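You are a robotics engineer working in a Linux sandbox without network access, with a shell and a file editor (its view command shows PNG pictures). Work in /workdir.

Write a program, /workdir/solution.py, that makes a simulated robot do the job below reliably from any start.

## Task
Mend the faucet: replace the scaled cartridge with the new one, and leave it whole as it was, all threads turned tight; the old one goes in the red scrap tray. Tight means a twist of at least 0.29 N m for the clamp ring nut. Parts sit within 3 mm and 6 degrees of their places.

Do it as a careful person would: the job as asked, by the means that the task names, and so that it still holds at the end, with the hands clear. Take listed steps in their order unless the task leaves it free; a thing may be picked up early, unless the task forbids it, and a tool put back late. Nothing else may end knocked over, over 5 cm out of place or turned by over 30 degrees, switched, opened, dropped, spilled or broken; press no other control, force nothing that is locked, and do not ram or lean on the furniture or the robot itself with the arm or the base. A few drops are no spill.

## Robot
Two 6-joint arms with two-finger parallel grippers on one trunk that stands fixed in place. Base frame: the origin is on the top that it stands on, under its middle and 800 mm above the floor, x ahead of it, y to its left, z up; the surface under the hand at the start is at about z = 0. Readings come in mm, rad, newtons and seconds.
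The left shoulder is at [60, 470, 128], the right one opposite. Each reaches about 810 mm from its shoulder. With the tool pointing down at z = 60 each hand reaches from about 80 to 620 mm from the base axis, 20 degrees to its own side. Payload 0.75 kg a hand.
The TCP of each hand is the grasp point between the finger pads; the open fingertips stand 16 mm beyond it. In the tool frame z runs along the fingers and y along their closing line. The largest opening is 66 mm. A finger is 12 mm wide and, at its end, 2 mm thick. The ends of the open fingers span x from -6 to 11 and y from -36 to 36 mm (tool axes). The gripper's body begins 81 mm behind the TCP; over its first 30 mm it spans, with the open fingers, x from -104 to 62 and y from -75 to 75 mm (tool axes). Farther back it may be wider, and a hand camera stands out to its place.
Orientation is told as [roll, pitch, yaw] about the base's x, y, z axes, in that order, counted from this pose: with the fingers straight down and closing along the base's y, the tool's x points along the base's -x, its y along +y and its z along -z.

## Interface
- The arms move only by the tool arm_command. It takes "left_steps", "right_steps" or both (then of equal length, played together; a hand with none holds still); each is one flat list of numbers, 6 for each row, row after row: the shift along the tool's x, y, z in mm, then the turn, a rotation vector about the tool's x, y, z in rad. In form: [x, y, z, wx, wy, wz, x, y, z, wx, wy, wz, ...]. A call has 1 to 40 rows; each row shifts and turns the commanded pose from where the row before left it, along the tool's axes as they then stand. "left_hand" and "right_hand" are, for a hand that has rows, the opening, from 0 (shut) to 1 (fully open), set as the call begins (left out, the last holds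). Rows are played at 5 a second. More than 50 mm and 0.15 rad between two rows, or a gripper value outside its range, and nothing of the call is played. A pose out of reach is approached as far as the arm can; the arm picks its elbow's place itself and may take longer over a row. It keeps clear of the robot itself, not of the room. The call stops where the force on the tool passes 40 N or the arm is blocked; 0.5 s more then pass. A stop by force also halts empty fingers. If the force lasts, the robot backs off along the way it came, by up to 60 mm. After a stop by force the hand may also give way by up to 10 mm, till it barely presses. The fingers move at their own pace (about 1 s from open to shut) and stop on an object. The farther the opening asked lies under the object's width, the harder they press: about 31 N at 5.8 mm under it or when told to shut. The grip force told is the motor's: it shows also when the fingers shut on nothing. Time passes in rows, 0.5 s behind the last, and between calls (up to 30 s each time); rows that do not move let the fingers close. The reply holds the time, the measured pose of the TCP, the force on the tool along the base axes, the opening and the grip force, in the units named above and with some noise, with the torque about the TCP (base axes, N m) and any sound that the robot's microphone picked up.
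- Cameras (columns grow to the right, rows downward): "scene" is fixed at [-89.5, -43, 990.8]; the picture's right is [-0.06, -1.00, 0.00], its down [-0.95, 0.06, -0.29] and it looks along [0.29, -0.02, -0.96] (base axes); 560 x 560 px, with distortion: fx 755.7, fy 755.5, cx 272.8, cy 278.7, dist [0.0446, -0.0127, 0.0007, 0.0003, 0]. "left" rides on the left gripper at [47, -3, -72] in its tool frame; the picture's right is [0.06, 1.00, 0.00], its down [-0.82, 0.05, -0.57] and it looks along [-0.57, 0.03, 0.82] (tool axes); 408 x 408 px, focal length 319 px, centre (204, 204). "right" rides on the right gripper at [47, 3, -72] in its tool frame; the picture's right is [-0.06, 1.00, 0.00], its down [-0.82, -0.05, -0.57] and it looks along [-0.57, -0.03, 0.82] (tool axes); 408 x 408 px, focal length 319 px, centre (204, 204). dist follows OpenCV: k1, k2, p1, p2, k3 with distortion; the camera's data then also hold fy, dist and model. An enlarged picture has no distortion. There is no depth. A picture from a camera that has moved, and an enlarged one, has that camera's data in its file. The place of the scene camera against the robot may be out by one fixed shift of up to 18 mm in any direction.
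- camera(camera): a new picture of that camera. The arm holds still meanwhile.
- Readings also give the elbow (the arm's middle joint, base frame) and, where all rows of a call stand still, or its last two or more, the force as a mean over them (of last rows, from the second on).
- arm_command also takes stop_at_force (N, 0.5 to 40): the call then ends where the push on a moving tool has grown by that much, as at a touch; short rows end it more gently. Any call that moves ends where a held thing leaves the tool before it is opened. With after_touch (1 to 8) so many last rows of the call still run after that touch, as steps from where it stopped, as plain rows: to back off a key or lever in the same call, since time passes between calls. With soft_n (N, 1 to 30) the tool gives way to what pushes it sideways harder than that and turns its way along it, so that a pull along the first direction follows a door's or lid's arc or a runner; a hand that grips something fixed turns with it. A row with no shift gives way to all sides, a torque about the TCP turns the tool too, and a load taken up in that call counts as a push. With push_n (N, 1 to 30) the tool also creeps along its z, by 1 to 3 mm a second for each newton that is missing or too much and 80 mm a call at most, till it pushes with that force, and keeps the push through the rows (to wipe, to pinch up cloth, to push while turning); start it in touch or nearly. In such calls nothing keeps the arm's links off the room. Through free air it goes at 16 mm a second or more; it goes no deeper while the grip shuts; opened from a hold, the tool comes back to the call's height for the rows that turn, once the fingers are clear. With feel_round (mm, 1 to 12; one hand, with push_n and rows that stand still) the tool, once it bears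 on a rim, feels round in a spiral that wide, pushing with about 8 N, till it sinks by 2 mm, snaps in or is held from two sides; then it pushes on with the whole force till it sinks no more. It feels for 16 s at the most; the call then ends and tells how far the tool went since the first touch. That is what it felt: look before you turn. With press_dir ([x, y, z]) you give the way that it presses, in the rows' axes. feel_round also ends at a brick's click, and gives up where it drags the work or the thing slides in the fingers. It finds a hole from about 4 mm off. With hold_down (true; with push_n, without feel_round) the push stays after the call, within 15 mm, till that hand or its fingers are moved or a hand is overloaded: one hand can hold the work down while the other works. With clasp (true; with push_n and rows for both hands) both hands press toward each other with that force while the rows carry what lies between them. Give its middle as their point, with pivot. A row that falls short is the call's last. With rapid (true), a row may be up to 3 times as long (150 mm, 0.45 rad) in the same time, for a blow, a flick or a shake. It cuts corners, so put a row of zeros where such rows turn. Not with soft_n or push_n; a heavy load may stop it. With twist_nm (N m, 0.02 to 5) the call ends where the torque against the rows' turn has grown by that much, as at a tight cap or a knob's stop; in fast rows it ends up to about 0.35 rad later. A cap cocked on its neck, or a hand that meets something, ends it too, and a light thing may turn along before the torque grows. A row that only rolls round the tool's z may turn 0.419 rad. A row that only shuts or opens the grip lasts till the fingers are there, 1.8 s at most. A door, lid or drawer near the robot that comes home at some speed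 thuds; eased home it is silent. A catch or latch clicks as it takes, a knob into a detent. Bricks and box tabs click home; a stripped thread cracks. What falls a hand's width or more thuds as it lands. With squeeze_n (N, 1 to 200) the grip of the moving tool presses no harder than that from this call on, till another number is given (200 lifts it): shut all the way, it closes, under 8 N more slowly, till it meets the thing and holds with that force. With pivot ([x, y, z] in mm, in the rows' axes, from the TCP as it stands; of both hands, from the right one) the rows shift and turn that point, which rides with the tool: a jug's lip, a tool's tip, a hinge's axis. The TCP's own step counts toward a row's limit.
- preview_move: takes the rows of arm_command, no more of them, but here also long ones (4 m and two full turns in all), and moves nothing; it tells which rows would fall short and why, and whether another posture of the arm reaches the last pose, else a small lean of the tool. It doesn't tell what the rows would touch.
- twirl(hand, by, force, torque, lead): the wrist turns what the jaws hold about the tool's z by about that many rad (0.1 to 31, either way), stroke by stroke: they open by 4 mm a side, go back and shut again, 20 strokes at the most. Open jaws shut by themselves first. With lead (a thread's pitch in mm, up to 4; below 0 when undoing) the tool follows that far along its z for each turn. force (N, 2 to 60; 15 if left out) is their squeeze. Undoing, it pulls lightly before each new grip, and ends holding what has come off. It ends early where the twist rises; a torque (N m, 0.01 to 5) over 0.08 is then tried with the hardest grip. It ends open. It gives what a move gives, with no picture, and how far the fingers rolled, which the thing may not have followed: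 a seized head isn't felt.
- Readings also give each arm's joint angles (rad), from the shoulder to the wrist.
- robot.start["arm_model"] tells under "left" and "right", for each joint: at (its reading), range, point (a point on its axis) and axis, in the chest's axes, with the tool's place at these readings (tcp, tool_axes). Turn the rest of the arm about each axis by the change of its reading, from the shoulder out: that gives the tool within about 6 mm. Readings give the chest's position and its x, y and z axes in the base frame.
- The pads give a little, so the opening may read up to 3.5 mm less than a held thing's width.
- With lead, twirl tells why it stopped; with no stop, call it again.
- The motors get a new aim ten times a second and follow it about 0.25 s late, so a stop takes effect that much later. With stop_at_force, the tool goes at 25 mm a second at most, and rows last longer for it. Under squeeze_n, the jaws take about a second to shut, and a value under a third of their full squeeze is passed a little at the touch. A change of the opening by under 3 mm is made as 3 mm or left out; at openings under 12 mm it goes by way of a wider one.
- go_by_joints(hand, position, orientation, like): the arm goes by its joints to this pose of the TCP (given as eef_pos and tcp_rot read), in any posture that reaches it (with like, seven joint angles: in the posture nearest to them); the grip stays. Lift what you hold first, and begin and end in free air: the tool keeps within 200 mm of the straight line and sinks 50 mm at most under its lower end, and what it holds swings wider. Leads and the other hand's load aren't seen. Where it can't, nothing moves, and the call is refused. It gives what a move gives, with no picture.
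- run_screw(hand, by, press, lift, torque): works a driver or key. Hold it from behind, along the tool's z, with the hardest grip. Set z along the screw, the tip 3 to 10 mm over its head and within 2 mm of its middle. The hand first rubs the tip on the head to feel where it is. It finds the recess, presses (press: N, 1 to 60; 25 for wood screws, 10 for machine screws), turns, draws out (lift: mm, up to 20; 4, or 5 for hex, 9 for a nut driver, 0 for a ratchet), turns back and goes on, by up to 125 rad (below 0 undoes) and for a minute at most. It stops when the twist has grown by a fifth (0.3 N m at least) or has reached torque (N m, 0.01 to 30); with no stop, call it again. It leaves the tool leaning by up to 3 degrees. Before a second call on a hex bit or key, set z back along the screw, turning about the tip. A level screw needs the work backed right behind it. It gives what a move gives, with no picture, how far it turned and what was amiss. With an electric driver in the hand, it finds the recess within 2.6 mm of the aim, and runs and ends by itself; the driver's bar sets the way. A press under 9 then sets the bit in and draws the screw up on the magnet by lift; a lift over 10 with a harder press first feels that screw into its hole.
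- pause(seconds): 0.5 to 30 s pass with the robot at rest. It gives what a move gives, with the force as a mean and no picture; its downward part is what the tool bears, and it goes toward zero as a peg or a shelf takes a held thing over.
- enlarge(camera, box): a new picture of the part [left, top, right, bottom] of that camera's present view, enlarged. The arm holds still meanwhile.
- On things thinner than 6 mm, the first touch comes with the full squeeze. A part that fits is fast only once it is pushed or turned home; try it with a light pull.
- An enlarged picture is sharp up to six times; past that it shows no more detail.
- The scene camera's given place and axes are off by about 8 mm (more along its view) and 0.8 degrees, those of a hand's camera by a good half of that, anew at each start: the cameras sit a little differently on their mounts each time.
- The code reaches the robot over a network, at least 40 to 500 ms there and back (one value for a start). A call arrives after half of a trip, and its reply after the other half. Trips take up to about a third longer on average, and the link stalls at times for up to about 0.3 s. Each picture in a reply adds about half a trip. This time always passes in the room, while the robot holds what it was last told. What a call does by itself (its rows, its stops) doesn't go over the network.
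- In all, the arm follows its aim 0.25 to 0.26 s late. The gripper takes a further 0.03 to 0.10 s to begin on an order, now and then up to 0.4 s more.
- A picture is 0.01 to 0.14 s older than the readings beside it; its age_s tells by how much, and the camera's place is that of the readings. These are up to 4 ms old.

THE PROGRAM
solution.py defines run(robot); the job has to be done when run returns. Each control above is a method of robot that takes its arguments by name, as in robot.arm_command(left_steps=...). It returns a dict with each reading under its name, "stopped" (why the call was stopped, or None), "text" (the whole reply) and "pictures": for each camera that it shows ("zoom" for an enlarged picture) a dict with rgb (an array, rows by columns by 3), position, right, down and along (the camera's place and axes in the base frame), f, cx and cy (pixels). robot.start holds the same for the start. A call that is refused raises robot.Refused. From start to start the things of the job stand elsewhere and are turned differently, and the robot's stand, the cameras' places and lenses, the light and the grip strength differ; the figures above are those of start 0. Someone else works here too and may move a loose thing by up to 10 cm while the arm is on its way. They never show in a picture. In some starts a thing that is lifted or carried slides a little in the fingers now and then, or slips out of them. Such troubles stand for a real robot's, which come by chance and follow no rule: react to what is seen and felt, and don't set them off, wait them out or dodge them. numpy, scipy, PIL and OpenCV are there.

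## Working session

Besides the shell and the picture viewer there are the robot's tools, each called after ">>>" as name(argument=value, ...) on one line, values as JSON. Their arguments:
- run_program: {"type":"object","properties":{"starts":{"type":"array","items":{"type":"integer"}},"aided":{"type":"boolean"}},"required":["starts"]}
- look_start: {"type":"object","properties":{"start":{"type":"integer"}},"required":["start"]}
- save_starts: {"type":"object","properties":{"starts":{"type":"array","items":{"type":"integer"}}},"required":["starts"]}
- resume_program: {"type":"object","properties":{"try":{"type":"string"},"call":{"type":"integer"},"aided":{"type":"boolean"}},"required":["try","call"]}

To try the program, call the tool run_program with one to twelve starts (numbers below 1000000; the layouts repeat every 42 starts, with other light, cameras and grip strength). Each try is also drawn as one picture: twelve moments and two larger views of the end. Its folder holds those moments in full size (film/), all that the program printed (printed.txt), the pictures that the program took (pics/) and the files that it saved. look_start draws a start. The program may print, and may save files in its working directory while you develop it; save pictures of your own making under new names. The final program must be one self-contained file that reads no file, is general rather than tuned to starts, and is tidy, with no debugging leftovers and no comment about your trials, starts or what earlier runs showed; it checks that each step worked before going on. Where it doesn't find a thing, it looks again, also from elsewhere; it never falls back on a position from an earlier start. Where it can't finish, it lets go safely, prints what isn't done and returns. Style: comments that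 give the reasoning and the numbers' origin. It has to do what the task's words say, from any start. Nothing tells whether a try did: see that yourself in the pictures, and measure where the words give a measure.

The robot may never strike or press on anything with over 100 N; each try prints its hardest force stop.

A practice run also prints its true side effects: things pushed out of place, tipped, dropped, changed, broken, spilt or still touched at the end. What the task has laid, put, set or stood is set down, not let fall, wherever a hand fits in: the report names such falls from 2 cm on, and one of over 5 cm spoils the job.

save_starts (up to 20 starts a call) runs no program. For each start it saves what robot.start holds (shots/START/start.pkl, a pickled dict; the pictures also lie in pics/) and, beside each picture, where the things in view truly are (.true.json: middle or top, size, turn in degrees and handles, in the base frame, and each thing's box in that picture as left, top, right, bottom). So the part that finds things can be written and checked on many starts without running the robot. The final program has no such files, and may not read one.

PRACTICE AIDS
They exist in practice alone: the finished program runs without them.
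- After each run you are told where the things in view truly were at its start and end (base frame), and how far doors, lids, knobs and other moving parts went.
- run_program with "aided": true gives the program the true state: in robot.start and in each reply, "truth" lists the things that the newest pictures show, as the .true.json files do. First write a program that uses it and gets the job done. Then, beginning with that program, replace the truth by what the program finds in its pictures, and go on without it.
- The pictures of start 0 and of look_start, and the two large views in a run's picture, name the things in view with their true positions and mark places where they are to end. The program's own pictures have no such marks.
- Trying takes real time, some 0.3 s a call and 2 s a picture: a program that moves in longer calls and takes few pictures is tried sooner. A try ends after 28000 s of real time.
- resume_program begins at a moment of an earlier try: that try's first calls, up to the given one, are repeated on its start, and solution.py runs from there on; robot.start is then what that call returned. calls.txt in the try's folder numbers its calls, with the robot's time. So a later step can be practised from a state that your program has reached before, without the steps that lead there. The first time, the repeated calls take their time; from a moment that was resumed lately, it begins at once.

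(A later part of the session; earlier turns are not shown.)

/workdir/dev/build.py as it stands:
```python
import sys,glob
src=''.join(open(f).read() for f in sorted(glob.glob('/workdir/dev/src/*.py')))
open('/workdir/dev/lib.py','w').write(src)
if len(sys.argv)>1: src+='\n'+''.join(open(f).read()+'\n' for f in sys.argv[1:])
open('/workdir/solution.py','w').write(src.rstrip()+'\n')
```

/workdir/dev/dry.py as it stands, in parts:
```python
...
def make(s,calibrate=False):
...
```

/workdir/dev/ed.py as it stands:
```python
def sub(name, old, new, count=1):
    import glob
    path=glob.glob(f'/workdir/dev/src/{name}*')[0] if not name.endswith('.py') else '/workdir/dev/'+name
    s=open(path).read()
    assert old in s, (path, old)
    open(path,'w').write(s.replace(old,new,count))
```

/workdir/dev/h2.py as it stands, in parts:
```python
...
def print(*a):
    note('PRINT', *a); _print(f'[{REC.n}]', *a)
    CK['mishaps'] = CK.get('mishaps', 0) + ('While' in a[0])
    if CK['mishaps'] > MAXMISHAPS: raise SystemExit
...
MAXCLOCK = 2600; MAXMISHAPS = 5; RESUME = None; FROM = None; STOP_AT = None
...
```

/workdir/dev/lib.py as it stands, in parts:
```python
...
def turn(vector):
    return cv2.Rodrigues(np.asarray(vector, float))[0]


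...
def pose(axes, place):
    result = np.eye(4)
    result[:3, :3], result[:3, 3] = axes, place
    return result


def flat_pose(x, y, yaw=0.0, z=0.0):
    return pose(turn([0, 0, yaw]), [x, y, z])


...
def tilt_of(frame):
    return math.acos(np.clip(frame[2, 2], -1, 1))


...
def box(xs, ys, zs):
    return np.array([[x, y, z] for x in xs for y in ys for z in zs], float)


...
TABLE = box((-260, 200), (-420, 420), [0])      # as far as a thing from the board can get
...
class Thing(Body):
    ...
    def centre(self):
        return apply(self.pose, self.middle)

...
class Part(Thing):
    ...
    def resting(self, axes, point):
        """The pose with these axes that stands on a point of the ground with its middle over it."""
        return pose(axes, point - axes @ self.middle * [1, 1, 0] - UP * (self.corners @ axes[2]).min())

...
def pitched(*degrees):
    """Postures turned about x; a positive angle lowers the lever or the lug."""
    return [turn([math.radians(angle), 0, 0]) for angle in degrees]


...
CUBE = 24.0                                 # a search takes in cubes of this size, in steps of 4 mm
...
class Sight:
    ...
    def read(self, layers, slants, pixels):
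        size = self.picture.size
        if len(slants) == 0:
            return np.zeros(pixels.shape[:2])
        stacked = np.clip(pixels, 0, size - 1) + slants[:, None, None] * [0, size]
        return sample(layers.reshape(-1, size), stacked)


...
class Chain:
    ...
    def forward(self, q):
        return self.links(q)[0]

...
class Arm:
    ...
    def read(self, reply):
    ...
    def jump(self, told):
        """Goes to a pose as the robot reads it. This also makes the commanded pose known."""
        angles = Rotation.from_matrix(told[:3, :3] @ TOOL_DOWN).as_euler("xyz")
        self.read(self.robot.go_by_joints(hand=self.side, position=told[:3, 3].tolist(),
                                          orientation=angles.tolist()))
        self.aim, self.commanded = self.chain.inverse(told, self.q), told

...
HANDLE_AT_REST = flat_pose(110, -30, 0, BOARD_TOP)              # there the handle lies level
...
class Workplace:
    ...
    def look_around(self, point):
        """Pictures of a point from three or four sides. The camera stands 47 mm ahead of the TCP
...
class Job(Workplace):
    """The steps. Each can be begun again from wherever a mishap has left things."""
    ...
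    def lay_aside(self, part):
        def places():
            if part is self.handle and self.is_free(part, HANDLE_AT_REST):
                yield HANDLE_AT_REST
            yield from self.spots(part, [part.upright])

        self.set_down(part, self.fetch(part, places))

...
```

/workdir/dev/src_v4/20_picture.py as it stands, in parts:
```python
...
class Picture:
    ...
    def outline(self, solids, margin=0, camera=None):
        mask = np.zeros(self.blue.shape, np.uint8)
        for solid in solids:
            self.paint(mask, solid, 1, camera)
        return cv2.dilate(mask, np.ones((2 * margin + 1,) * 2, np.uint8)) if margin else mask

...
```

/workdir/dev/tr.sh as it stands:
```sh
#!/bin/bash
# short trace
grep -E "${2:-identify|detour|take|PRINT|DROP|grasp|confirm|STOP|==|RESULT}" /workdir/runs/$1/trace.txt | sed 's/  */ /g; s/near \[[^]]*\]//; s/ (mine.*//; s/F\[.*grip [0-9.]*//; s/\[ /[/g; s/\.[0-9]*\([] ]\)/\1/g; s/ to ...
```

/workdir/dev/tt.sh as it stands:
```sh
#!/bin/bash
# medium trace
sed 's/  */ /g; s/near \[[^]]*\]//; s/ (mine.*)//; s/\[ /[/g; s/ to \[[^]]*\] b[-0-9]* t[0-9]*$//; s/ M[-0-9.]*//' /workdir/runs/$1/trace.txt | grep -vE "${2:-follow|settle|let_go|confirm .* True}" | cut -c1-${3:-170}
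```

>>> run_program(starts=[6053,6065,6074,6077,6082,6088], aided=true)

```text
start 6053: the program ran to its end; ended at 1339 s after 623 calls; force stops 0; side effects: none; picture: runs/053_start6053/film.png
truly, at the start (base frame, mm): new cartridge middle [230.0, 191.0, 46.0], turned -106.0 degrees; dome cover middle [250.0, 0.0, 102.0], turned -90.0 degrees; faucet handle middle [250.0, -34.0, 136.0], turned -90.0 degrees; scrap top [350.0, -230.0, 13.0], turned -90.0 degrees; faucet body middle [250.0, -28.0, 52.0], turned -90.0 degrees; red scrap tray middle [350.0, -230.0, 23.0], turned -90.0 degrees; blue work board middle [290.0, -10.0, 13.0], turned -90.0 degrees; faucet leaflet middle [533.0, -10.0, 133.0], turned -90.0 degrees; new toilet roll middle [560.0, -320.0, 57.0], turned 0.0 degrees; measuring jug middle [520.0, 320.0, 73.0], turned 140.0 degrees
truly, at the end (base frame, mm): clamp ring nut middle [250.0, 0.0, 98.0], turned 106.0 degrees; dome cover middle [250.0, 0.0, 102.0], turned -97.0 degrees; faucet handle middle [250.0, -34.0, 136.0], turned -90.0 degrees; scaled cartridge middle [351.0, -231.0, 50.0], turned -90.0 degrees; scrap top [350.0, -235.0, 13.0], turned -87.0 degrees; mug middle [350.0, 520.0, 48.0], turned 0.0 degrees; glass cleaner spray trigger middle [513.0, 465.0, 225.0], turned to -0.0 degrees (shut 0.0, open 20.0); bathroom cleaner spray trigger middle [473.0, 585.0, 225.0], turned to -0.0 degrees (shut 0.0, open 20.0); cleaning check card middle [280.0, -490.0, 0.0], turned -88.0 degrees; check stamp middle [450.0, -410.0, 35.0], turned -90.0 degrees; red scrap tray middle [350.0, -235.0, 23.0], turned -87.0 degrees; bathroom cleaner spray middle [510.0, 585.0, 135.0], turned 0.0 degrees; glass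 cleaner spray middle [550.0, 465.0, 135.0], turned 0.0 degrees; measuring jug middle [520.0, 320.0, 73.0], turned 140.0 degrees; ink pad middle [464.0, -575.0, 7.0], turned 0.0 degrees; new toilet roll middle [560.0, -320.0, 57.0], turned 0.0 degrees
truly, parts that move: glass cleaner spray trigger turns from 0 (shut) to 20 (open) degrees: -0 at the start, -0 to -0 on the way, -0 at the end; wall soap dispenser push pad slides from 0 (shut) to 12 (open) mm: -0 at the start, -0 to -0 on the way, -0 at the end; bathroom cleaner spray trigger turns from 0 (shut) to 20 (open) degrees: -0 at the start, -0 to -0 on the way, -0 at the end; ink pad lid turns from 0 (shut) to 180 (open) degrees: 180 at the start, 180 to 180 on the way, 180 at the end
[173] While trying to take off the clamp ring nut: DROPPED clamp ring nut.
[231] While trying to take off the clamp ring nut: DROPPED clamp ring nut.
[312] While trying to put the scaled cartridge in the tray: DROPPED scaled cartridge.
[356] While trying to put in the new cartridge: the new cartridge slipped out of the fingers.
[527] The nut is tight: 0.51 N m after 3.1 turns.
[623] The faucet is mended.

start 6065: the program ran to its end; ended at 1559 s after 625 calls; force stops 0; side effects: none; picture: runs/053_start6065/film.png
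truly, at the start (base frame, mm): new cartridge middle [226.0, 199.0, 46.0], turned -9.0 degrees; dome cover middle [250.0, 100.0, 102.0], turned -90.0 degrees; faucet handle middle [250.0, 66.0, 136.0], turned -90.0 degrees; scrap top [350.0, -130.0, 13.0], turned -90.0 degrees; faucet body middle [250.0, 72.0, 52.0], turned -90.0 degrees; blue work board middle [290.0, 90.0, 13.0], turned -90.0 degrees; cleaning check card middle [280.0, -390.0, 0.0], turned -88.0 degrees; faucet leaflet middle [533.0, 90.0, 133.0], turned -90.0 degrees; ink pad middle [464.0, -475.0, 7.0], turned 0.0 degrees; night light middle [625.0, -410.0, 163.0], turned -90.0 degrees; ink pad lid middle [535.0, -475.0, 2.0], turned to 180.0 degrees (shut 0.0, open 180.0); measuring jug middle [520.0, 420.0, 73.0], turned 140.0 degrees; tissue box middle [550.0, 30.0, 646.0], turned -90.0 degrees; red scrap tray middle [350.0, -130.0, 23.0], turned -90.0 degrees; new toilet roll middle [560.0, -220.0, 57.0], turned 0.0 degrees
truly, at the end (base frame, mm): dome cover middle [250.0, 100.0, 102.0], turned -83.0 degrees; faucet handle middle [250.0, 66.0, 136.0], turned -90.0 degrees; scaled cartridge middle [344.0, -122.0, 50.0], turned -89.0 degrees; scrap top [350.0, -133.0, 13.0], turned -89.0 degrees; cleaning check card middle [280.0, -390.0, 0.0], turned -88.0 degrees; glass cleaner spray trigger middle [513.0, 565.0, 225.0], turned to -0.0 degrees (shut 0.0, open 20.0); mug middle [350.0, 620.0, 48.0], turned 0.0 degrees; bathroom cleaner spray trigger middle [473.0, 685.0, 225.0], turned to -0.0 degrees (shut 0.0, open 20.0); check stamp middle [450.0, -310.0, 35.0], turned -90.0 degrees; measuring jug middle [520.0, 420.0, 73.0], turned 140.0 degrees; ink pad middle [464.0, -475.0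, 7.0], turned 0.0 degrees; glass cleaner spray middle [550.0, 565.0, 135.0], turned 0.0 degrees; night light middle [625.0, -410.0, 163.0], turned -90.0 degrees; ink pad lid middle [535.0, -475.0, 2.0], turned to 180.0 degrees (shut 0.0, open 180.0); bathroom cleaner spray middle [510.0, 685.0, 135.0], turned 0.0 degrees; red scrap tray middle [350.0, -133.0, 23.0], turned -89.0 degrees
truly, parts that move: ink pad lid turns from 0 (shut) to 180 (open) degrees: 180 at the start, 180 to 180 on the way, 180 at the end; bathroom cleaner spray trigger turns from 0 (shut) to 20 (open) degrees: -0 at the start, -0 to -0 on the way, -0 at the end; glass cleaner spray trigger turns from 0 (shut) to 20 (open) degrees: -0 at the start, -0 to -0 on the way, -0 at the end
[62] While trying to take off the handle: DROPPED handle.
[296] While trying to put the scaled cartridge in the tray: DROPPED scaled cartridge.
[315] While trying to put the scaled cartridge in the tray: DROPPED scaled cartridge.
[470] The nut is tight: 0.45 N m after 3.1 turns.
[511] While trying to put on the handle: the handle slipped out of the fingers.
[571] While trying to put on the handle: the handle slipped out of the fingers.
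[625] The faucet is mended.

start 6074: the program ran to its end; ended at 1388 s after 596 calls; force stops 0; side effects: none; picture: runs/053_start6074/film.png
truly, at the start (base frame, mm): new cartridge middle [340.0, 119.0, 46.0], turned 168.0 degrees; dome cover middle [250.0, 100.0, 102.0], turned -90.0 degrees; faucet handle middle [250.0, 66.0, 136.0], turned -90.0 degrees; scrap top [350.0, -130.0, 13.0], turned -90.0 degrees; faucet body middle [250.0, 72.0, 52.0], turned -90.0 degrees; blue work board middle [290.0, 90.0, 13.0], turned -90.0 degrees; faucet leaflet middle [533.0, 90.0, 133.0], turned -90.0 degrees; cleaning check card middle [280.0, -390.0, 0.0], turned -88.0 degrees; ink pad middle [464.0, -475.0, 7.0], turned 0.0 degrees; check stamp middle [450.0, -310.0, 35.0], turned -90.0 degrees; night light middle [625.0, -410.0, 163.0], turned -90.0 degrees; ink pad lid middle [535.0, -475.0, 2.0], turned to 180.0 degrees (shut 0.0, open 180.0); measuring jug middle [520.0, 420.0, 73.0], turned 140.0 degrees; red scrap tray middle [350.0, -130.0, 23.0], turned -90.0 degrees; new toilet roll middle [560.0, -220.0, 57.0], turned 0.0 degrees
truly, at the end (base frame, mm): dome cover middle [250.0, 100.0, 102.0], turned -90.0 degrees; faucet handle middle [250.0, 67.0, 136.0], turned -90.0 degrees; scaled cartridge middle [353.0, -130.0, 50.0], turned -89.0 degrees; scrap top [350.0, -130.0, 13.0], turned -90.0 degrees; cleaning check card middle [280.0, -390.0, 0.0], turned -88.0 degrees; check stamp middle [450.0, -310.0, 35.0], turned -90.0 degrees; ink pad middle [464.0, -475.0, 7.0], turned 0.0 degrees; measuring jug middle [520.0, 420.0, 73.0], turned 140.0 degrees; night light middle [625.0, -410.0, 163.0], turned -90.0 degrees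; ink pad lid middle [535.0, -475.0, 2.0], turned to 180.0 degrees (shut 0.0, open 180.0); red scrap tray middle [350.0, -130.0, 23.0], turned -90.0 degrees; new toilet roll middle [560.0, -220.0, 57.0], turned 0.0 degrees; faucet body middle [250.0, 72.0, 52.0], turned -90.0 degrees; blue work board middle [290.0, 90.0, 13.0], turned -90.0 degrees
truly, parts that move: ink pad lid turns from 0 (shut) to 180 (open) degrees: 180 at the start, 180 to 180 on the way, 180 at the end; glass cleaner spray trigger turns from 0 (shut) to 20 (open) degrees: -0 at the start, -0 to -0 on the way, -0 at the end; bathroom cleaner spray trigger turns from 0 (shut) to 20 (open) degrees: -0 at the start, -0 to -0 on the way, -0 at the end
[189] While trying to put the scaled cartridge in the tray: DROPPED scaled cartridge.
[275] While trying to put on the clamp ring nut: DROPPED clamp ring nut.
[359] While trying to put on the clamp ring nut: DROPPED clamp ring nut.
[527] The nut is tight: 0.45 N m after 3.0 turns.
[596] The faucet is mended.

start 6077: the program ran to its end; ended at 1146 s after 517 calls; force stops 0; side effects: none; picture: runs/053_start6077/film.png
truly, at the start (base frame, mm): new cartridge middle [94.0, 78.0, 17.0], turned -90.0 degrees; dome cover middle [250.0, 50.0, 102.0], turned -90.0 degrees; faucet handle middle [250.0, 16.0, 136.0], turned -90.0 degrees; scrap top [350.0, -180.0, 13.0], turned -90.0 degrees; red scrap tray middle [350.0, -180.0, 23.0], turned -90.0 degrees; faucet body middle [250.0, 22.0, 52.0], turned -90.0 degrees; blue work board middle [290.0, 40.0, 13.0], turned -90.0 degrees; faucet leaflet middle [533.0, 40.0, 133.0], turned -90.0 degrees; new toilet roll middle [560.0, -270.0, 57.0], turned 0.0 degrees;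 measuring jug middle [520.0, 370.0, 73.0], turned 140.0 degrees; cleaning check card middle [280.0, -440.0, 0.0], turned -88.0 degrees
truly, at the end (base frame, mm): dome cover middle [250.0, 50.0, 102.0], turned -86.0 degrees; faucet handle middle [250.0, 17.0, 136.0], turned -90.0 degrees; scaled cartridge middle [354.0, -180.0, 50.0], turned -90.0 degrees; scrap top [350.0, -180.0, 13.0], turned -90.0 degrees; cleaning check card middle [280.0, -440.0, 0.0], turned -88.0 degrees; mug middle [350.0, 570.0, 48.0], turned 0.0 degrees; check stamp middle [450.0, -360.0, 35.0], turned -90.0 degrees; measuring jug middle [520.0, 370.0, 73.0], turned 140.0 degrees; ink pad middle [464.0, -525.0, 7.0], turned 0.0 degrees; glass cleaner spray middle [550.0, 515.0, 135.0], turned 0.0 degrees; red scrap tray middle [350.0, -180.0, 23.0], turned -90.0 degrees; ink pad lid middle [535.0, -525.0, 2.0], turned to 180.0 degrees (shut 0.0, open 180.0); new toilet roll middle [560.0, -270.0, 57.0], turned 0.0 degrees
truly, parts that move: ink pad lid turns from 0 (shut) to 180 (open) degrees: 180 at the start, 180 to 180 on the way, 180 at the end; glass cleaner spray trigger turns from 0 (shut) to 20 (open) degrees: -0 at the start, -0 to -0 on the way, -0 at the end
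[65] While trying to take off the handle: DROPPED handle.
[240] While trying to put in the new cartridge: DROPPED new cartridge.
[430] The nut is tight: 0.41 N m after 3.1 turns.
[440] While trying to put on the dome cover: DROPPED dome cover.
[517] The faucet is mended.

start 6082: the program ran to its end; ended at 3597 s after 1085 calls; force stops 0; side effects: none; picture: runs/053_start6082/film.png
truly, at the start (base frame, mm): new cartridge middle [253.0, 144.0, 46.0], turned -159.0 degrees; dome cover middle [250.0, -50.0, 102.0], turned -90.0 degrees; faucet handle middle [250.0, -84.0, 136.0], turned -90.0 degrees; scrap top [350.0, -280.0, 13.0], turned -90.0 degrees; bathroom cleaner spray trigger middle [473.0, 535.0, 225.0], turned to -0.0 degrees (shut 0.0, open 20.0); glass cleaner spray trigger middle [513.0, 415.0, 225.0], turned to -0.0 degrees (shut 0.0, open 20.0); mug middle [350.0, 470.0, 48.0], turned 0.0 degrees; wall soap dispenser push pad middle [556.0, 640.0, 262.0], slid to -0.0 (shut 0.0, open 12.0); bathroom cleaner spray middle [510.0, 535.0, 135.0], turned 0.0 degrees; red scrap tray middle [350.0, -280.0, 23.0], turned -90.0 degrees; faucet body middle [250.0, -78.0, 52.0], turned -90.0 degrees; glass cleaner spray middle [550.0, 415.0, 135.0], turned 0.0 degrees; blue work board middle [290.0, -60.0, 13.0], turned -90.0 degrees; sponge middle [320.0, 670.0, 16.0]; faucet leaflet middle [533.0, -60.0, 133.0], turned -90.0 degrees; measuring jug middle [520.0, 270.0, 73.0], turned 140.0 degrees
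truly, at the end (base frame, mm): new cartridge middle [253.0, 144.0, 46.0], turned -159.0 degrees; clamp ring nut middle [250.0, -50.0, 98.0], turned -90.0 degrees; dome cover middle [186.0, 442.0, 27.0], turned -102.0 degrees; faucet handle middle [362.0, -115.0, 23.0], turned -91.0 degrees; scaled cartridge middle [250.0, -52.0, 98.0], turned -90.0 degrees; scrap top [350.0, -280.0, 13.0], turned -90.0 degrees; bathroom cleaner spray trigger middle [473.0, 535.0, 225.0], turned to -0.0 degrees (shut 0.0, open 20.0); mug middle [350.0, 470.0, 48.0], turned 0.0 degrees; glass cleaner spray trigger middle [513.0, 415.0, 225.0], turned to -0.0 degrees (shut 0.0, open 20.0); cleaning check card middle [280.0, -540.0, 0.0], turned -88.0 degrees; red scrap tray middle [350.0, -280.0, 23.0], turned -90.0 degrees; check stamp middle [450.0, -460.0, 35.0], turned -90.0 degrees; bathroom cleaner spray middle [510.0, 535.0, 135.0], turned 0.0 degrees; glass cleaner spray middle [550.0, 415.0, 135.0], turned 0.0 degrees; wall soap dispenser push pad middle [556.0, 640.0, 262.0], slid to -0.0 (shut 0.0, open 12.0); sponge middle [320.0, 670.0, 16.0]
truly, parts that move: bathroom cleaner spray trigger turns from 0 (shut) to 20 (open) degrees: -0 at the start, -0 to -0 on the way, -0 at the end; glass cleaner spray trigger turns from 0 (shut) to 20 (open) degrees: -0 at the start, -0 to -0 on the way, -0 at the end; wall soap dispenser push pad slides from 0 (shut) to 12 (open) mm: -0 at the start, -0 to -0 on the way, -0 at the end; ink pad lid turns from 0 (shut) to 180 (open) degrees: 180 at the start, 180 to 180 on the way, 180 at the end
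[92] While trying to take off the dome cover: DROPPED dome cover.
[240] While trying to take off the dome cover: the dome cover is nowhere to be seen.
[386] While trying to take off the dome cover: the dome cover is nowhere to be seen.
[525] While trying to take off the dome cover: the dome cover is nowhere to be seen.
[663] While trying to take off the dome cover: the dome cover is nowhere to be seen.
[806] While trying to take off the dome cover: the dome cover is nowhere to be seen.
[945] While trying to take off the dome cover: the dome cover is nowhere to be seen.
[1082] While trying to take off the dome cover: the dome cover is nowhere to be seen.
[1085] Not done: take off the dome cover; take off the clamp ring nut; put the scaled cartridge in the tray; put in the new cartridge; put on the clamp ring nut; tighten the clamp ring nut; put on the dome cover; put on the handle; take the hands away and check the tray.

start 6088: the program ran to its end; ended at 1240 s after 492 calls; force stops 0; side effects: none; picture: runs/053_start6088/film.png
truly, at the start (base frame, mm): new cartridge middle [257.0, 72.0, 46.0], turned 24.0 degrees; dome cover middle [250.0, -50.0, 102.0], turned -90.0 degrees; faucet handle middle [250.0, -84.0, 136.0], turned -90.0 degrees; scrap top [350.0, -280.0, 13.0], turned -90.0 degrees; red scrap tray middle [350.0, -280.0, 23.0], turned -90.0 degrees; faucet body middle [250.0, -78.0, 52.0], turned -90.0 degrees; blue work board middle [290.0, -60.0, 13.0], turned -90.0 degrees; faucet leaflet middle [536.0, -60.0, 133.0], turned -91.0 degrees; new toilet roll middle [560.0, -370.0, 57.0], turned 0.0 degrees; check stamp middle [450.0, -460.0, 35.0], turned -90.0 degrees; measuring jug middle [520.0, 270.0, 73.0],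 turned 140.0 degrees; cleaning check card middle [280.0, -540.0, 0.0], turned -88.0 degrees
truly, at the end (base frame, mm): new cartridge middle [251.0, -51.0, 98.0], turned -90.0 degrees; clamp ring nut middle [251.0, -50.0, 98.0], turned -172.0 degrees; dome cover middle [251.0, -50.0, 102.0], turned -91.0 degrees; faucet handle middle [251.0, -83.0, 136.0], turned -90.0 degrees; scaled cartridge middle [351.0, -279.0, 50.0], turned -91.0 degrees; scrap top [351.0, -279.0, 13.0], turned -90.0 degrees; cleaning check card middle [280.0, -540.0, 0.0], turned -88.0 degrees; red scrap tray middle [351.0, -279.0, 23.0], turned -90.0 degrees; check stamp middle [450.0, -460.0, 35.0], turned -90.0 degrees; measuring jug middle [520.0, 270.0, 73.0], turned 140.0 degrees; new toilet roll middle [560.0, -370.0, 57.0], turned 0.0 degrees; ink pad middle [464.0, -625.0, 7.0], turned 0.0 degrees; night light middle [625.0, -560.0, 163.0], turned -90.0 degrees; faucet body middle [251.0, -78.0, 52.0], turned -90.0 degrees; ink pad lid middle [535.0, -625.0, 2.0], turned to 180.0 degrees (shut 0.0, open 180.0)
truly, parts that move: ink pad lid turns from 0 (shut) to 180 (open) degrees: 180 at the start, 180 to 180 on the way, 180 at the end
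[68] While trying to take off the handle: DROPPED handle.
[98] While trying to take off the handle: DROPPED handle.
[297] While trying to put on the clamp ring nut: DROPPED clamp ring nut.
[426] The nut is tight: 0.46 N m after 3.1 turns.
[492] The faucet is mended.
```

```bash
cd /workdir; grep -n "TABLE" dev/src/*.py; sed -n '1,30p' dev/src/30_board.py; dev/tr.sh 053_start6082 "DROP|spot|identify|PRINT" 130 | head -24; ls runs/053_start6082/film | head -20
```

```text
dev/src/30_board.py:9:TABLE = box((-260, 200), (-420, 420), [0])      # as far as a thing from the board can get
dev/src/55_workplace.py:370:        cubes = cubes[((cubes > TABLE.min(0)) & (cubes < TABLE.max(0)))[:, :2].all(1)]
dev/src/55_workplace.py:415:        unknown = picture.outline([TABLE]) > picture.outline(known, 3)
# ---------------------------------------------------------------------------------------------
# The work board and the faucet's base plate: the gauge that every camera is set by
# ---------------------------------------------------------------------------------------------

# Sizes as measured in pictures from many sides.
BOARD_X, BOARD_Y, BOARD_TOP = (-95.0, 175.0), (-300.0, 280.0), 9.0
PLATE_X, PLATE_Y, PLATE_TOP = (-49.9, 49.9), (-104.9, 54.8), 23.0
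BOARD = box(BOARD_X, BOARD_Y, (0, BOARD_TOP))
TABLE = box((-260, 200), (-420, 420), [0])      # as far as a thing from the board can get
PLATE = box(PLATE_X, PLATE_Y, (BOARD_TOP, PLATE_TOP))
BODY = [cylinder(32, PLATE_TOP, 27), cylinder(27.5, PLATE_TOP, 84), cylinder(21.5, 84, 94),
        box((-15, 15), (-112, 0), (45, 72))]
WHOLE_FAUCET = BODY + [cylinder(27.5, 84, 112), cylinder(18, 112, 144), box((-11, 11), (-86, 0), (132, 149))]


def slab_edges(xs, ys, zs, rounding, eye, spacing):
    """The outline of a slab with rounded edges as seen from eye: points, tangents, outward normals."""
    parts = []
    for axis, side in ((0, 0), (0, 1), (1, 0), (1, 1)):
        out, along = np.eye(3)[axis] * (2 * side - 1), np.eye(3)[1 - axis]
        low, high = (ys, xs)[axis]
        level = (xs, ys)[axis][side]
        side_seen = (eye[axis] - level) * out[axis] > -rounding
        z = zs[0] + rounding if side_seen else zs[1] - rounding
        core = np.abs(out) * level - out * rounding + UP * z
        normal = unit(np.cross(along, eye - core))
        normal *= np.sign(normal @ out)
        points = core + normal * rounding + np.arange(low + 6, high - 5, spacing)[:, None] * along
        parts.append(np.hstack([points, np.tile(np.r_[along, normal], (len(points), 1))]))
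    return np.vstack(parts)
 41 125 spot [[2.0, 197], [-184.0, -234]]
 49 150 identify new cartridge 4  q0 w428 13s [3 195 10] b-68 t0 | true c[3 194 46] b-69 t0
 91 234 DROP dome cover [-4 -26 152] b-0 t0
 92 235 PRINT While trying to take off the dome cover: DROPPED dome cover.
 103 268 identify dome cover 4  q0 w-29 11s [51 -27 36] b3 t93 | true c[-64 492 27] b-12 t90
 107 290 spot [[-184.0, -234], [-225.0, -85]]
 115 316 identify dome cover 4  q0 w-117 5s [-126 -187 43] b169 t133 | true c[-64 492 27] b-12 t90
 124 347 identify dome cover 4  q0 w-131 6s [-152 -48 27] b-63 t88 | true c[-64 492 27] b-12 t90
 126 360 spot [[92.0, -98], [78.0, -26]]
 132 374 identify dome cover 3  q0 w-22 5s [117 -59 34] b-17 t61 | true c[-64 492 27] b-12 t90
 141 406 identify dome cover 4  q0 w-24 5s [3 -52 56 ] b5 t104 | true c[-64 492 27] b-12 t90
 143 417 spot [[106.0, -201]]
 149 431 identify dome cover 3  q0 w-40 4s [164 -235 49] b-6 t113 | true c[-64 492 27] b-12 t90
 153 451 spot [[-196.0, 93], [-72.0, 26]]
 159 464 identify dome cover 3  q0 w-56 4s [-222 57 38] b-4 t100 | true c[-64 492 27] b-12 t90
 169 504 identify dome cover 4  q0 w-47 7s [-13 20 31] b-2 t62 | true c[-64 492 27] b-12 t90
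 173 527 spot [[21.0, 227]]
 181 549 identify dome cover 4  q0 w-77 7s [73 257 47] b-1 t60 | true c[-64 492 27] b-12 t90
 185 569 spot [[-141.0, -199], [-77.0, -104]]
 193 591 identify dome cover 4  q0 w-95 4s [-112 -171 32] b-8 t61 | true c[-64 492 27] b-12 t90
 202 621 identify dome cover 4  q0 w-35 7s [-21 -110 30] b-3 t76 | true c[-64 492 27] b-12 t90
 206 644 spot [[-197.0, 87], [-130.0, 229]]
 214 666 identify dome cover 4  q0 w-55 6s [-109 184 29] b-23 t62 | true c[-64 492 27] b-12 t90
 218 682 spot []
00_0s.png
01_99s.png
02_170s.png
03_330s.png
04_679s.png
05_1060s.png
06_1306s.png
07_1765s.png
08_2339s.png
09_3023s.png
10_3185s.png
11_3597s.png
```

View /workdir/runs/053_start6082/film.png

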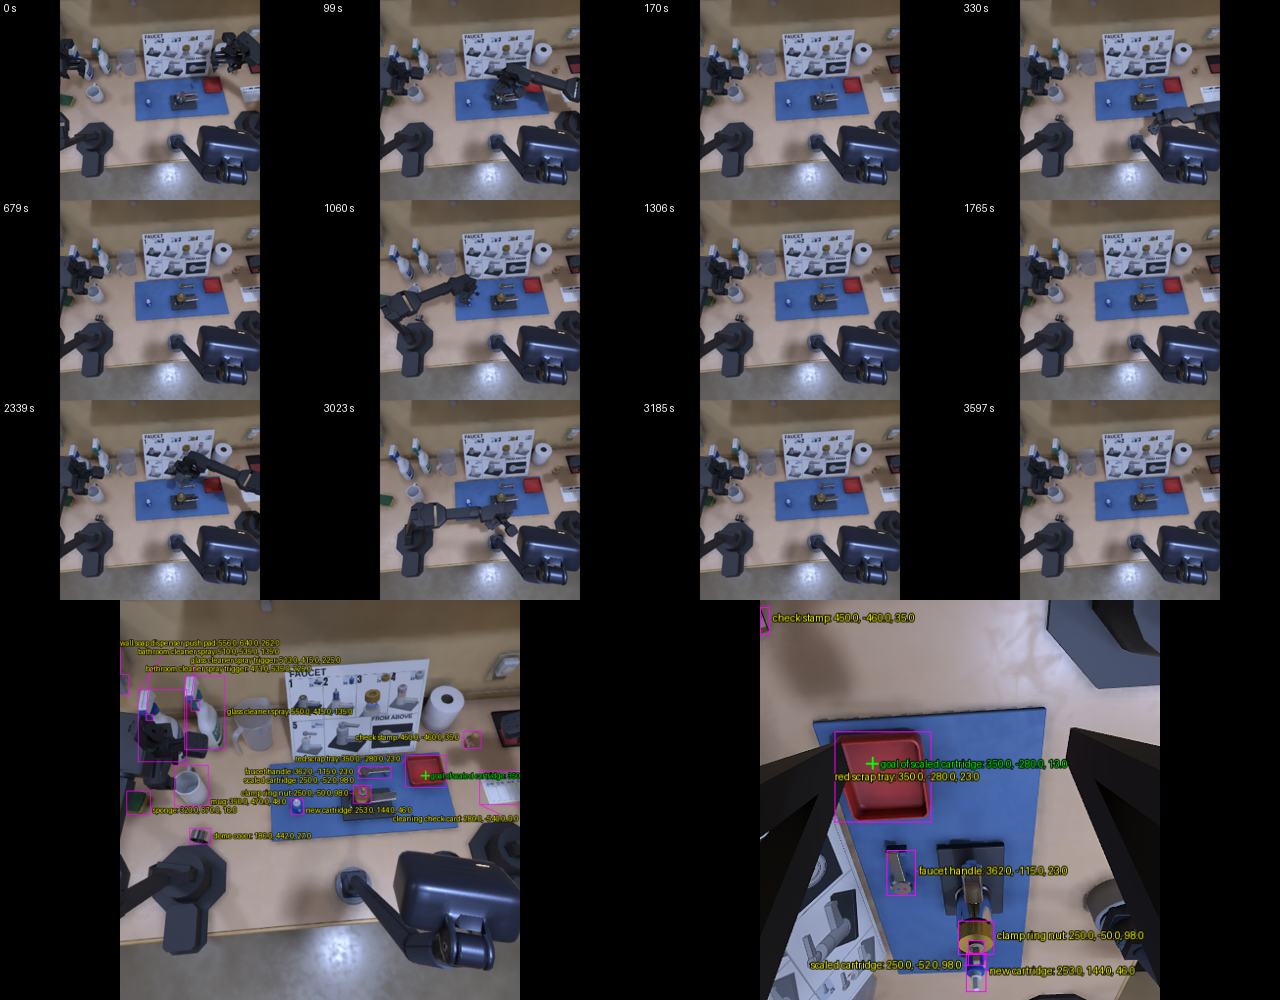

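```bash
cd /workdir; export OMP_NUM_THREADS=1; python3 dev/build.py; cd dev; cat > t5.py <<'EOF'
from dry import *
def TL(T): return f"l{180-tilt_of(T)*57.3:.0f}{'F' if T[2,0]<0 else 'R'}"
for s,x,y,yaw in ((34,-64,492,-12),(34,-40,470,40),(34,-120,400,70),(34,-200,380,0),(34,20,450,0),(34,-20,560,30),(17,-40,-470,0),(17,-100,-430,50),(17,30,-480,90),(17,-280,-300,30),(17,-300,150,30)):
    J=make(s); h=J.dome; t=time.time(); J.mounted.remove(h); J.mounted.remove(J.handle); J.handle.pose=HANDLE_AT_REST
    h.pose=h.resting(turn([0,0,math.radians(yaw)])@pitched(90)[0],np.array([x,y,0.]))
    tk=J.take; log=[]
    n=len(J.look_around(h.centre()))
    def take(part,plan,sure=False):
        log.append(f"{plan.arm.side[0]} w{plan.width} {TL(part.pose@plan.grasp)}>{TL(plan.target@plan.grasp)} t{tilt_of(plan.target)*57.3:.0f}")
        return tk(part,plan)
    J.take=take
    try: J.lay_aside(h); res='ok'
    except Mishap as e: res=str(e)[:20]
    print(s,x,y,'base',J.f+[x,y],'views',n,res,f'{time.time()-t:.0f}s',' | '.join(log),flush=True)
EOF
timeout 570 python3 t5.py 2>&1 | cut -c1-200
```

```text
34 -64 492 base [186. 442.] views 2 no arm can take the  3s 
34 -40 470 base [210. 420.] views 2 ok 6s l w53.5 l32R>l64F t34 | r w53.5 l-0R>l-0R t0
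34 -120 400 base [130. 350.] views 3 ok 1s l w53.5 l61F>l34R t0
34 -200 380 base [ 50. 330.] views 2 ok 1s l w53.5 l45R>l45F t0
34 20 450 base [270. 400.] views 4 no arm can take the  3s 
34 -20 560 base [230. 510.] views 4 no arm can take the  3s 
17 -40 -470 base [ 210. -370.] views 3 ok 5s r w53.5 l44R>l44R t90 | l w53.5 l44R>l56F t0
17 -100 -430 base [ 150. -330.] views 3 ok 5s r w53.5 l22F>l45R t23 | l w53.5 l11F>l11F t0
17 30 -480 base [ 280. -380.] views 3 no arm can take the  3s 
17 -280 -300 base [ -30. -200.] views 4 ok 1s r w53.5 l44R>l56F t0
17 -300 150 base [-50. 250.] views 4 ok 1s l w53.5 l52R>l45F t0
```

```bash
cd /workdir/dev; cat sp3.py | head -30; ls ../runs/*/shots.pkl | wc -l
```

```text
from hy import *
ims=[]
for run in ('039_start2110','042_start3043'):
    run='/workdir/runs/'+run
    S=pickle.load(open(run+'/shots.pkl','rb')); L={l['n']:l for l in pickle.load(open(run+'/log.pkl','rb'))}
    s=[s for s in S if s['tag']=='spot'][0]; p=load(s); r=[L[n]['r'] for n in sorted(L) if n<=s['n'] and 'left_joint angles' in L[n]['r']][-1]
    for a in J.arms: a.read(r)
    m=p.outline([apply(J.pole.pose,l) for a in J.arms for l in a.limbs()],3)
    im=s['rgb'].copy(); im[cv2.morphologyEx(m,cv2.MORPH_GRADIENT,np.ones((2,2),np.uint8))>0]=(0,255,0); ims.append(cv2.resize(im,(450,450),interpolation=cv2.INTER_AREA))
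cv2.imwrite('a.png',np.hstack(ims)[...,::-1])
70
```

```bash
cd /workdir/dev; export OMP_NUM_THREADS=1; cat > e12.py <<'EOF'
from ed import sub
sub('30', "# as far as a thing from the board can get", "# a thing from the board seldom gets farther")
sub('55', """        self.misses = 0         # searches that found nothing
""", """        self.misses = 0         # searches that found nothing, likewise
""")
sub('55', '''    def survey(self, near):
''', '''    def widened(self, places):
        """A round part can roll as far as the arms' feet, so every second search takes in more ground."""
        return places * ([1.35, 1.35, 1] if self.misses % 2 else 1)

    def survey(self, near):
''')
sub('55', "places = box((-130, 40), (-260, -130, 0, 130, 260), [210])", "places = self.widened(box((-130, 40), (-260, -130, 0, 130, 260), [210]))")
sub('55', """        pictures, other = [], 0.5 * math.sin(2 * self.misses)       # other sides than those that failed
""", """        pictures = []
        other = 0.5 * math.sin(2 * (self.misses + len(self.failed)))        # sides that have not failed yet
""")
sub('55', """        steps = np.arange(-reach, reach + 1, CUBE)
""", """        steps, table = np.arange(-reach, reach + 1, CUBE), self.widened(TABLE)
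""")
sub('55', "((cubes > TABLE.min(0)) & (cubes < TABLE.max(0)))", "((cubes > table.min(0)) & (cubes < table.max(0)))")
sub('55', "picture.outline([TABLE])", "picture.outline([self.widened(TABLE)])")
sub('55', """        part.pose, part.lost = where, False

    def search_tray""", """        part.pose, part.lost, self.misses = where, False, 0

    def search_tray""")
EOF
python3 e12.py; cd ..; cat > dev/hook2.py <<'EOF'

FROM=('053_start6082','lay_aside_dome'); STOP_AT='lay_aside_clamp'; MAXCLOCK=235+800; MAXMISHAPS=1
_ins=install
def install():
    _ins(); make=Job.__init__
    def make2(self,robot):
        make(self,robot); self.misses=1
        for a in self.arms:
            a.read(robot.start); a.jump(a.chain.forward(a.q)); a.parked=True
        self.mounted.remove(self.dome); self.dome.lost=True; self.dome.pose=flat_pose(-4,-26,0,152)
    Job.__init__=make2
EOF
python3 dev/build.py dev/h2.py dev/hook2.py; sed -n '92,97p' runs/053_start6082/calls.txt; sed -n '/def outline/,/return/p' dev/src/20_picture.py
```

```text
92 235.4 s arm_command
93 236.5 s arm_command
94 243.6 s arm_command
95 244.5 s go_by_joints
96 252.3 s arm_command
97 252.5 s camera
    def outline(self, solids, margin=0, camera=None):
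        mask = np.zeros(self.blue.shape, np.uint8)
        for solid in solids:
            self.paint(mask, solid, 1, camera)
        return cv2.dilate(mask, np.ones((2 * margin + 1,) * 2, np.uint8)) if margin else mask
```

>>> resume_program(try="053_start6082", call=95, aided=true)

```text
start 6082: the program ran to its end; ended at 1038 s after 228 calls; force stops 0; side effects: none; picture: runs/054_start6082/film.png
truly, at the start (base frame, mm): new cartridge middle [253.0, 144.0, 46.0], turned -159.0 degrees; dome cover middle [250.0, -50.0, 102.0], turned -90.0 degrees; faucet handle middle [250.0, -84.0, 136.0], turned -90.0 degrees; scrap top [350.0, -280.0, 13.0], turned -90.0 degrees; bathroom cleaner spray trigger middle [473.0, 535.0, 225.0], turned to -0.0 degrees (shut 0.0, open 20.0); glass cleaner spray trigger middle [513.0, 415.0, 225.0], turned to -0.0 degrees (shut 0.0, open 20.0); mug middle [350.0, 470.0, 48.0], turned 0.0 degrees; wall soap dispenser push pad middle [556.0, 640.0, 262.0], slid to -0.0 (shut 0.0, open 12.0); bathroom cleaner spray middle [510.0, 535.0, 135.0], turned 0.0 degrees; red scrap tray middle [350.0, -280.0, 23.0], turned -90.0 degrees; faucet body middle [250.0, -78.0, 52.0], turned -90.0 degrees; glass cleaner spray middle [550.0, 415.0, 135.0], turned 0.0 degrees; blue work board middle [290.0, -60.0, 13.0], turned -90.0 degrees; sponge middle [320.0, 670.0, 16.0]; faucet leaflet middle [533.0, -60.0, 133.0], turned -90.0 degrees; measuring jug middle [520.0, 270.0, 73.0], turned 140.0 degrees
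truly, at the end (base frame, mm): new cartridge middle [253.0, 144.0, 46.0], turned -159.0 degrees; clamp ring nut middle [250.0, -50.0, 98.0], turned -90.0 degrees; dome cover middle [186.0, 442.0, 27.0], turned -102.0 degrees; faucet handle middle [362.0, -115.0, 23.0], turned -91.0 degrees; scaled cartridge middle [250.0, -52.0, 98.0], turned -90.0 degrees; scrap top [350.0, -280.0, 13.0], turned -90.0 degrees; faucet body middle [250.0, -78.0, 52.0], turned -90.0 degrees; blue work board middle [290.0, -60.0, 13.0], turned -90.0 degrees; bathroom cleaner spray trigger middle [473.0, 535.0, 225.0], turned to -0.0 degrees (shut 0.0, open 20.0); red scrap tray middle [350.0, -280.0, 23.0], turned -90.0 degrees; mug middle [350.0, 470.0, 48.0], turned 0.0 degrees; glass cleaner spray trigger middle [513.0, 415.0, 225.0], turned to -0.0 degrees (shut 0.0, open 20.0); bathroom cleaner spray middle [510.0, 535.0, 135.0], turned 0.0 degrees; glass cleaner spray middle [550.0, 415.0, 135.0], turned 0.0 degrees; wall soap dispenser push pad middle [556.0, 640.0, 262.0], slid to -0.0 (shut 0.0, open 12.0); sponge middle [320.0, 670.0, 16.0]
truly, parts that move: bathroom cleaner spray trigger turns from 0 (shut) to 20 (open) degrees: -0 at the start, -0 to -0 on the way, -0 at the end; glass cleaner spray trigger turns from 0 (shut) to 20 (open) degrees: -0 at the start, -0 to -0 on the way, -0 at the end; wall soap dispenser push pad slides from 0 (shut) to 12 (open) mm: -0 at the start, -0 to -0 on the way, -0 at the end; ink pad lid turns from 0 (shut) to 180 (open) degrees: 180 at the start, 180 to 180 on the way, 180 at the end
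[205] While trying to take off the dome cover: the dome cover is nowhere to be seen.
```

```bash
cd /workdir; dev/tt.sh 054_start6082 "follow|settle|let_go|slide" 140
```

```text
 80 246 == lay_aside_dome
 86 262 identify dome cover 3  q0.20 w-4 7s [-0.1 0.8 81.2] b-1 t7 | true c[-64. 492. 27.] b-12 t90
 89 278 spot [[-66.0, 486.0], [-287.0, -143.0]]
 93 295 identify dome cover 2  q0.26 w33 2s [-85.5 497.3 27.5] b-8 t96 | true c[-64. 492. 27.] b-12 t90
 103 325 identify dome cover 4  q0.09 w-107 5s [-320.7 -105. 48.4] b-2 t64 | true c[-64. 492. 27.] b-12 t90
 105 337 spot [[-55.0, 491.0], [73.0, -42.0]]
 111 351 identify dome cover 3  q0.16 w-32 5s [42.7 -85.3 70.3] b1 t88 | true c[-64. 492. 27.] b-12 t90
 113 362 spot []
 117 375 spot [[-201.0, 97.0], [-125.0, 38.0]]
 127 406 identify dome cover 4  q0.15 w-33 4s [-256.2 91.2 33.6] b13 t95 | true c[-64. 492. 27.] b-12 t90
 135 433 identify dome cover 4  q0.12 w-87 4s [-100.3 -20.4 25.9] b-0 t77 | true c[-64. 492. 27.] b-12 t90
 139 451 spot [[27.0, 215.0]]
 147 474 identify dome cover 4  q0.11 w-92 6s [-27.4 276. 31.5] b2 t101 | true c[-64. 492. 27.] b-12 t90
 151 493 spot [[-333.0, -183.0], [-197.0, -253.0]]
 159 518 identify dome cover 4  q0.10 w-126 3s [-358.4 -138.2 57.3] b3 t107 | true c[-64. 492. 27.] b-12 t90
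 168 549 identify dome cover 4  q0.07 w-115 4s [-206.8 -320.4 57.7] b-1 t114 | true c[-64. 492. 27.] b-12 t90
 172 569 spot [[-332.0, 178.0], [-325.0, -322.0]]
 178 583 identify dome cover 3  q0.14 w-55 3s [-321.3 147.1 37.9] b-1 t65 | true c[-64. 492. 27.] b-12 t90
 186 616 identify dome cover 3  q0.13 w-57 3s [-319.2 -357.5 26.3] b-1 t75 | true c[-64. 492. 27.] b-12 t90
 189 631 spot [[-82.0, -437.0], [-100.0, -376.0]]
 195 652 identify dome cover 2  q0.24 w13 3s [-39.7 -474.5 42.9] b2 t73 | true c[-64. 492. 27.] b-12 t90
 201 678 identify dome cover 2  q0.15 w-30 3s [-72.2 -428.6 51.3] b-132 t116 | true c[-64. 492. 27.] b-12 t90
 205 689 spot []
 205 689 PRINT While trying to take off the dome cover: the dome cover is nowhere to be seen.
 208 694 == lay_aside_dome
 216 718 identify dome cover 4  q0.10 w-51 8s [46.6 -24.9 36.9] b3 t94 | true c[-64. 492. 27.] b-12 t90
 220 737 spot [[-184.0, -234.0], [-225.0, -85.0]]
 228 759 identify dome cover 4  q0.08 w-133 4s [-185.2 -261.2 44.7] b19 t73 | true c[-64. 492. 27.] b-12 t90
 237 790 identify dome cover 4  q0.05 w-148 6s [-179.7 -66.9 45.4] b-37 t77 | true c[-64. 492. 27.] b-12 t90
 239 803 spot [[92.0, -97.0], [76.0, -26.0]]
 247 826 identify dome cover 4  q0.14 w-61 5s [59.9 -50.9 28.6] b-3 t66 | true c[-64. 492. 27.] b-12 t90
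 256 859 identify dome cover 4  q0.11 w-85 7s [114. -80.2 33.3] b-2 t69 | true c[-64. 492. 27.] b-12 t90
 258 873 spot [[108.0, -199.0]]
 266 896 identify dome cover 4  q0.15 w-51 5s [178. -252.1 31.2] b1 t87 | true c[-64. 492. 27.] b-12 t90
 270 917 spot [[-199.0, 95.0], [-72.0, 27.0]]
 276 932 identify dome cover 3  q0.17 w-19 3s [-221.2 58.2 37.7] b-156 t133 | true c[-64. 492. 27.] b-12 t90
 286 968 identify dome cover 4  q0.14 w-51 6s [-51.8 -20.1 31.2] b-1 t57 | true c[-64. 492. 27.] b-12 t90
 291 991 spot [[20.0, 227.0]]
 297 1006 identify dome cover 3  q0.13 w-53 4s [71.5 281.8 52.8] b10 t100 | true c[-64. 492. 27.] b-12 t90
 301 1022 spot [[-147.0, -223.0], [-73.0, -108.0]]
 306 1038 ABORT clock
 306 1038 cpu 120
```

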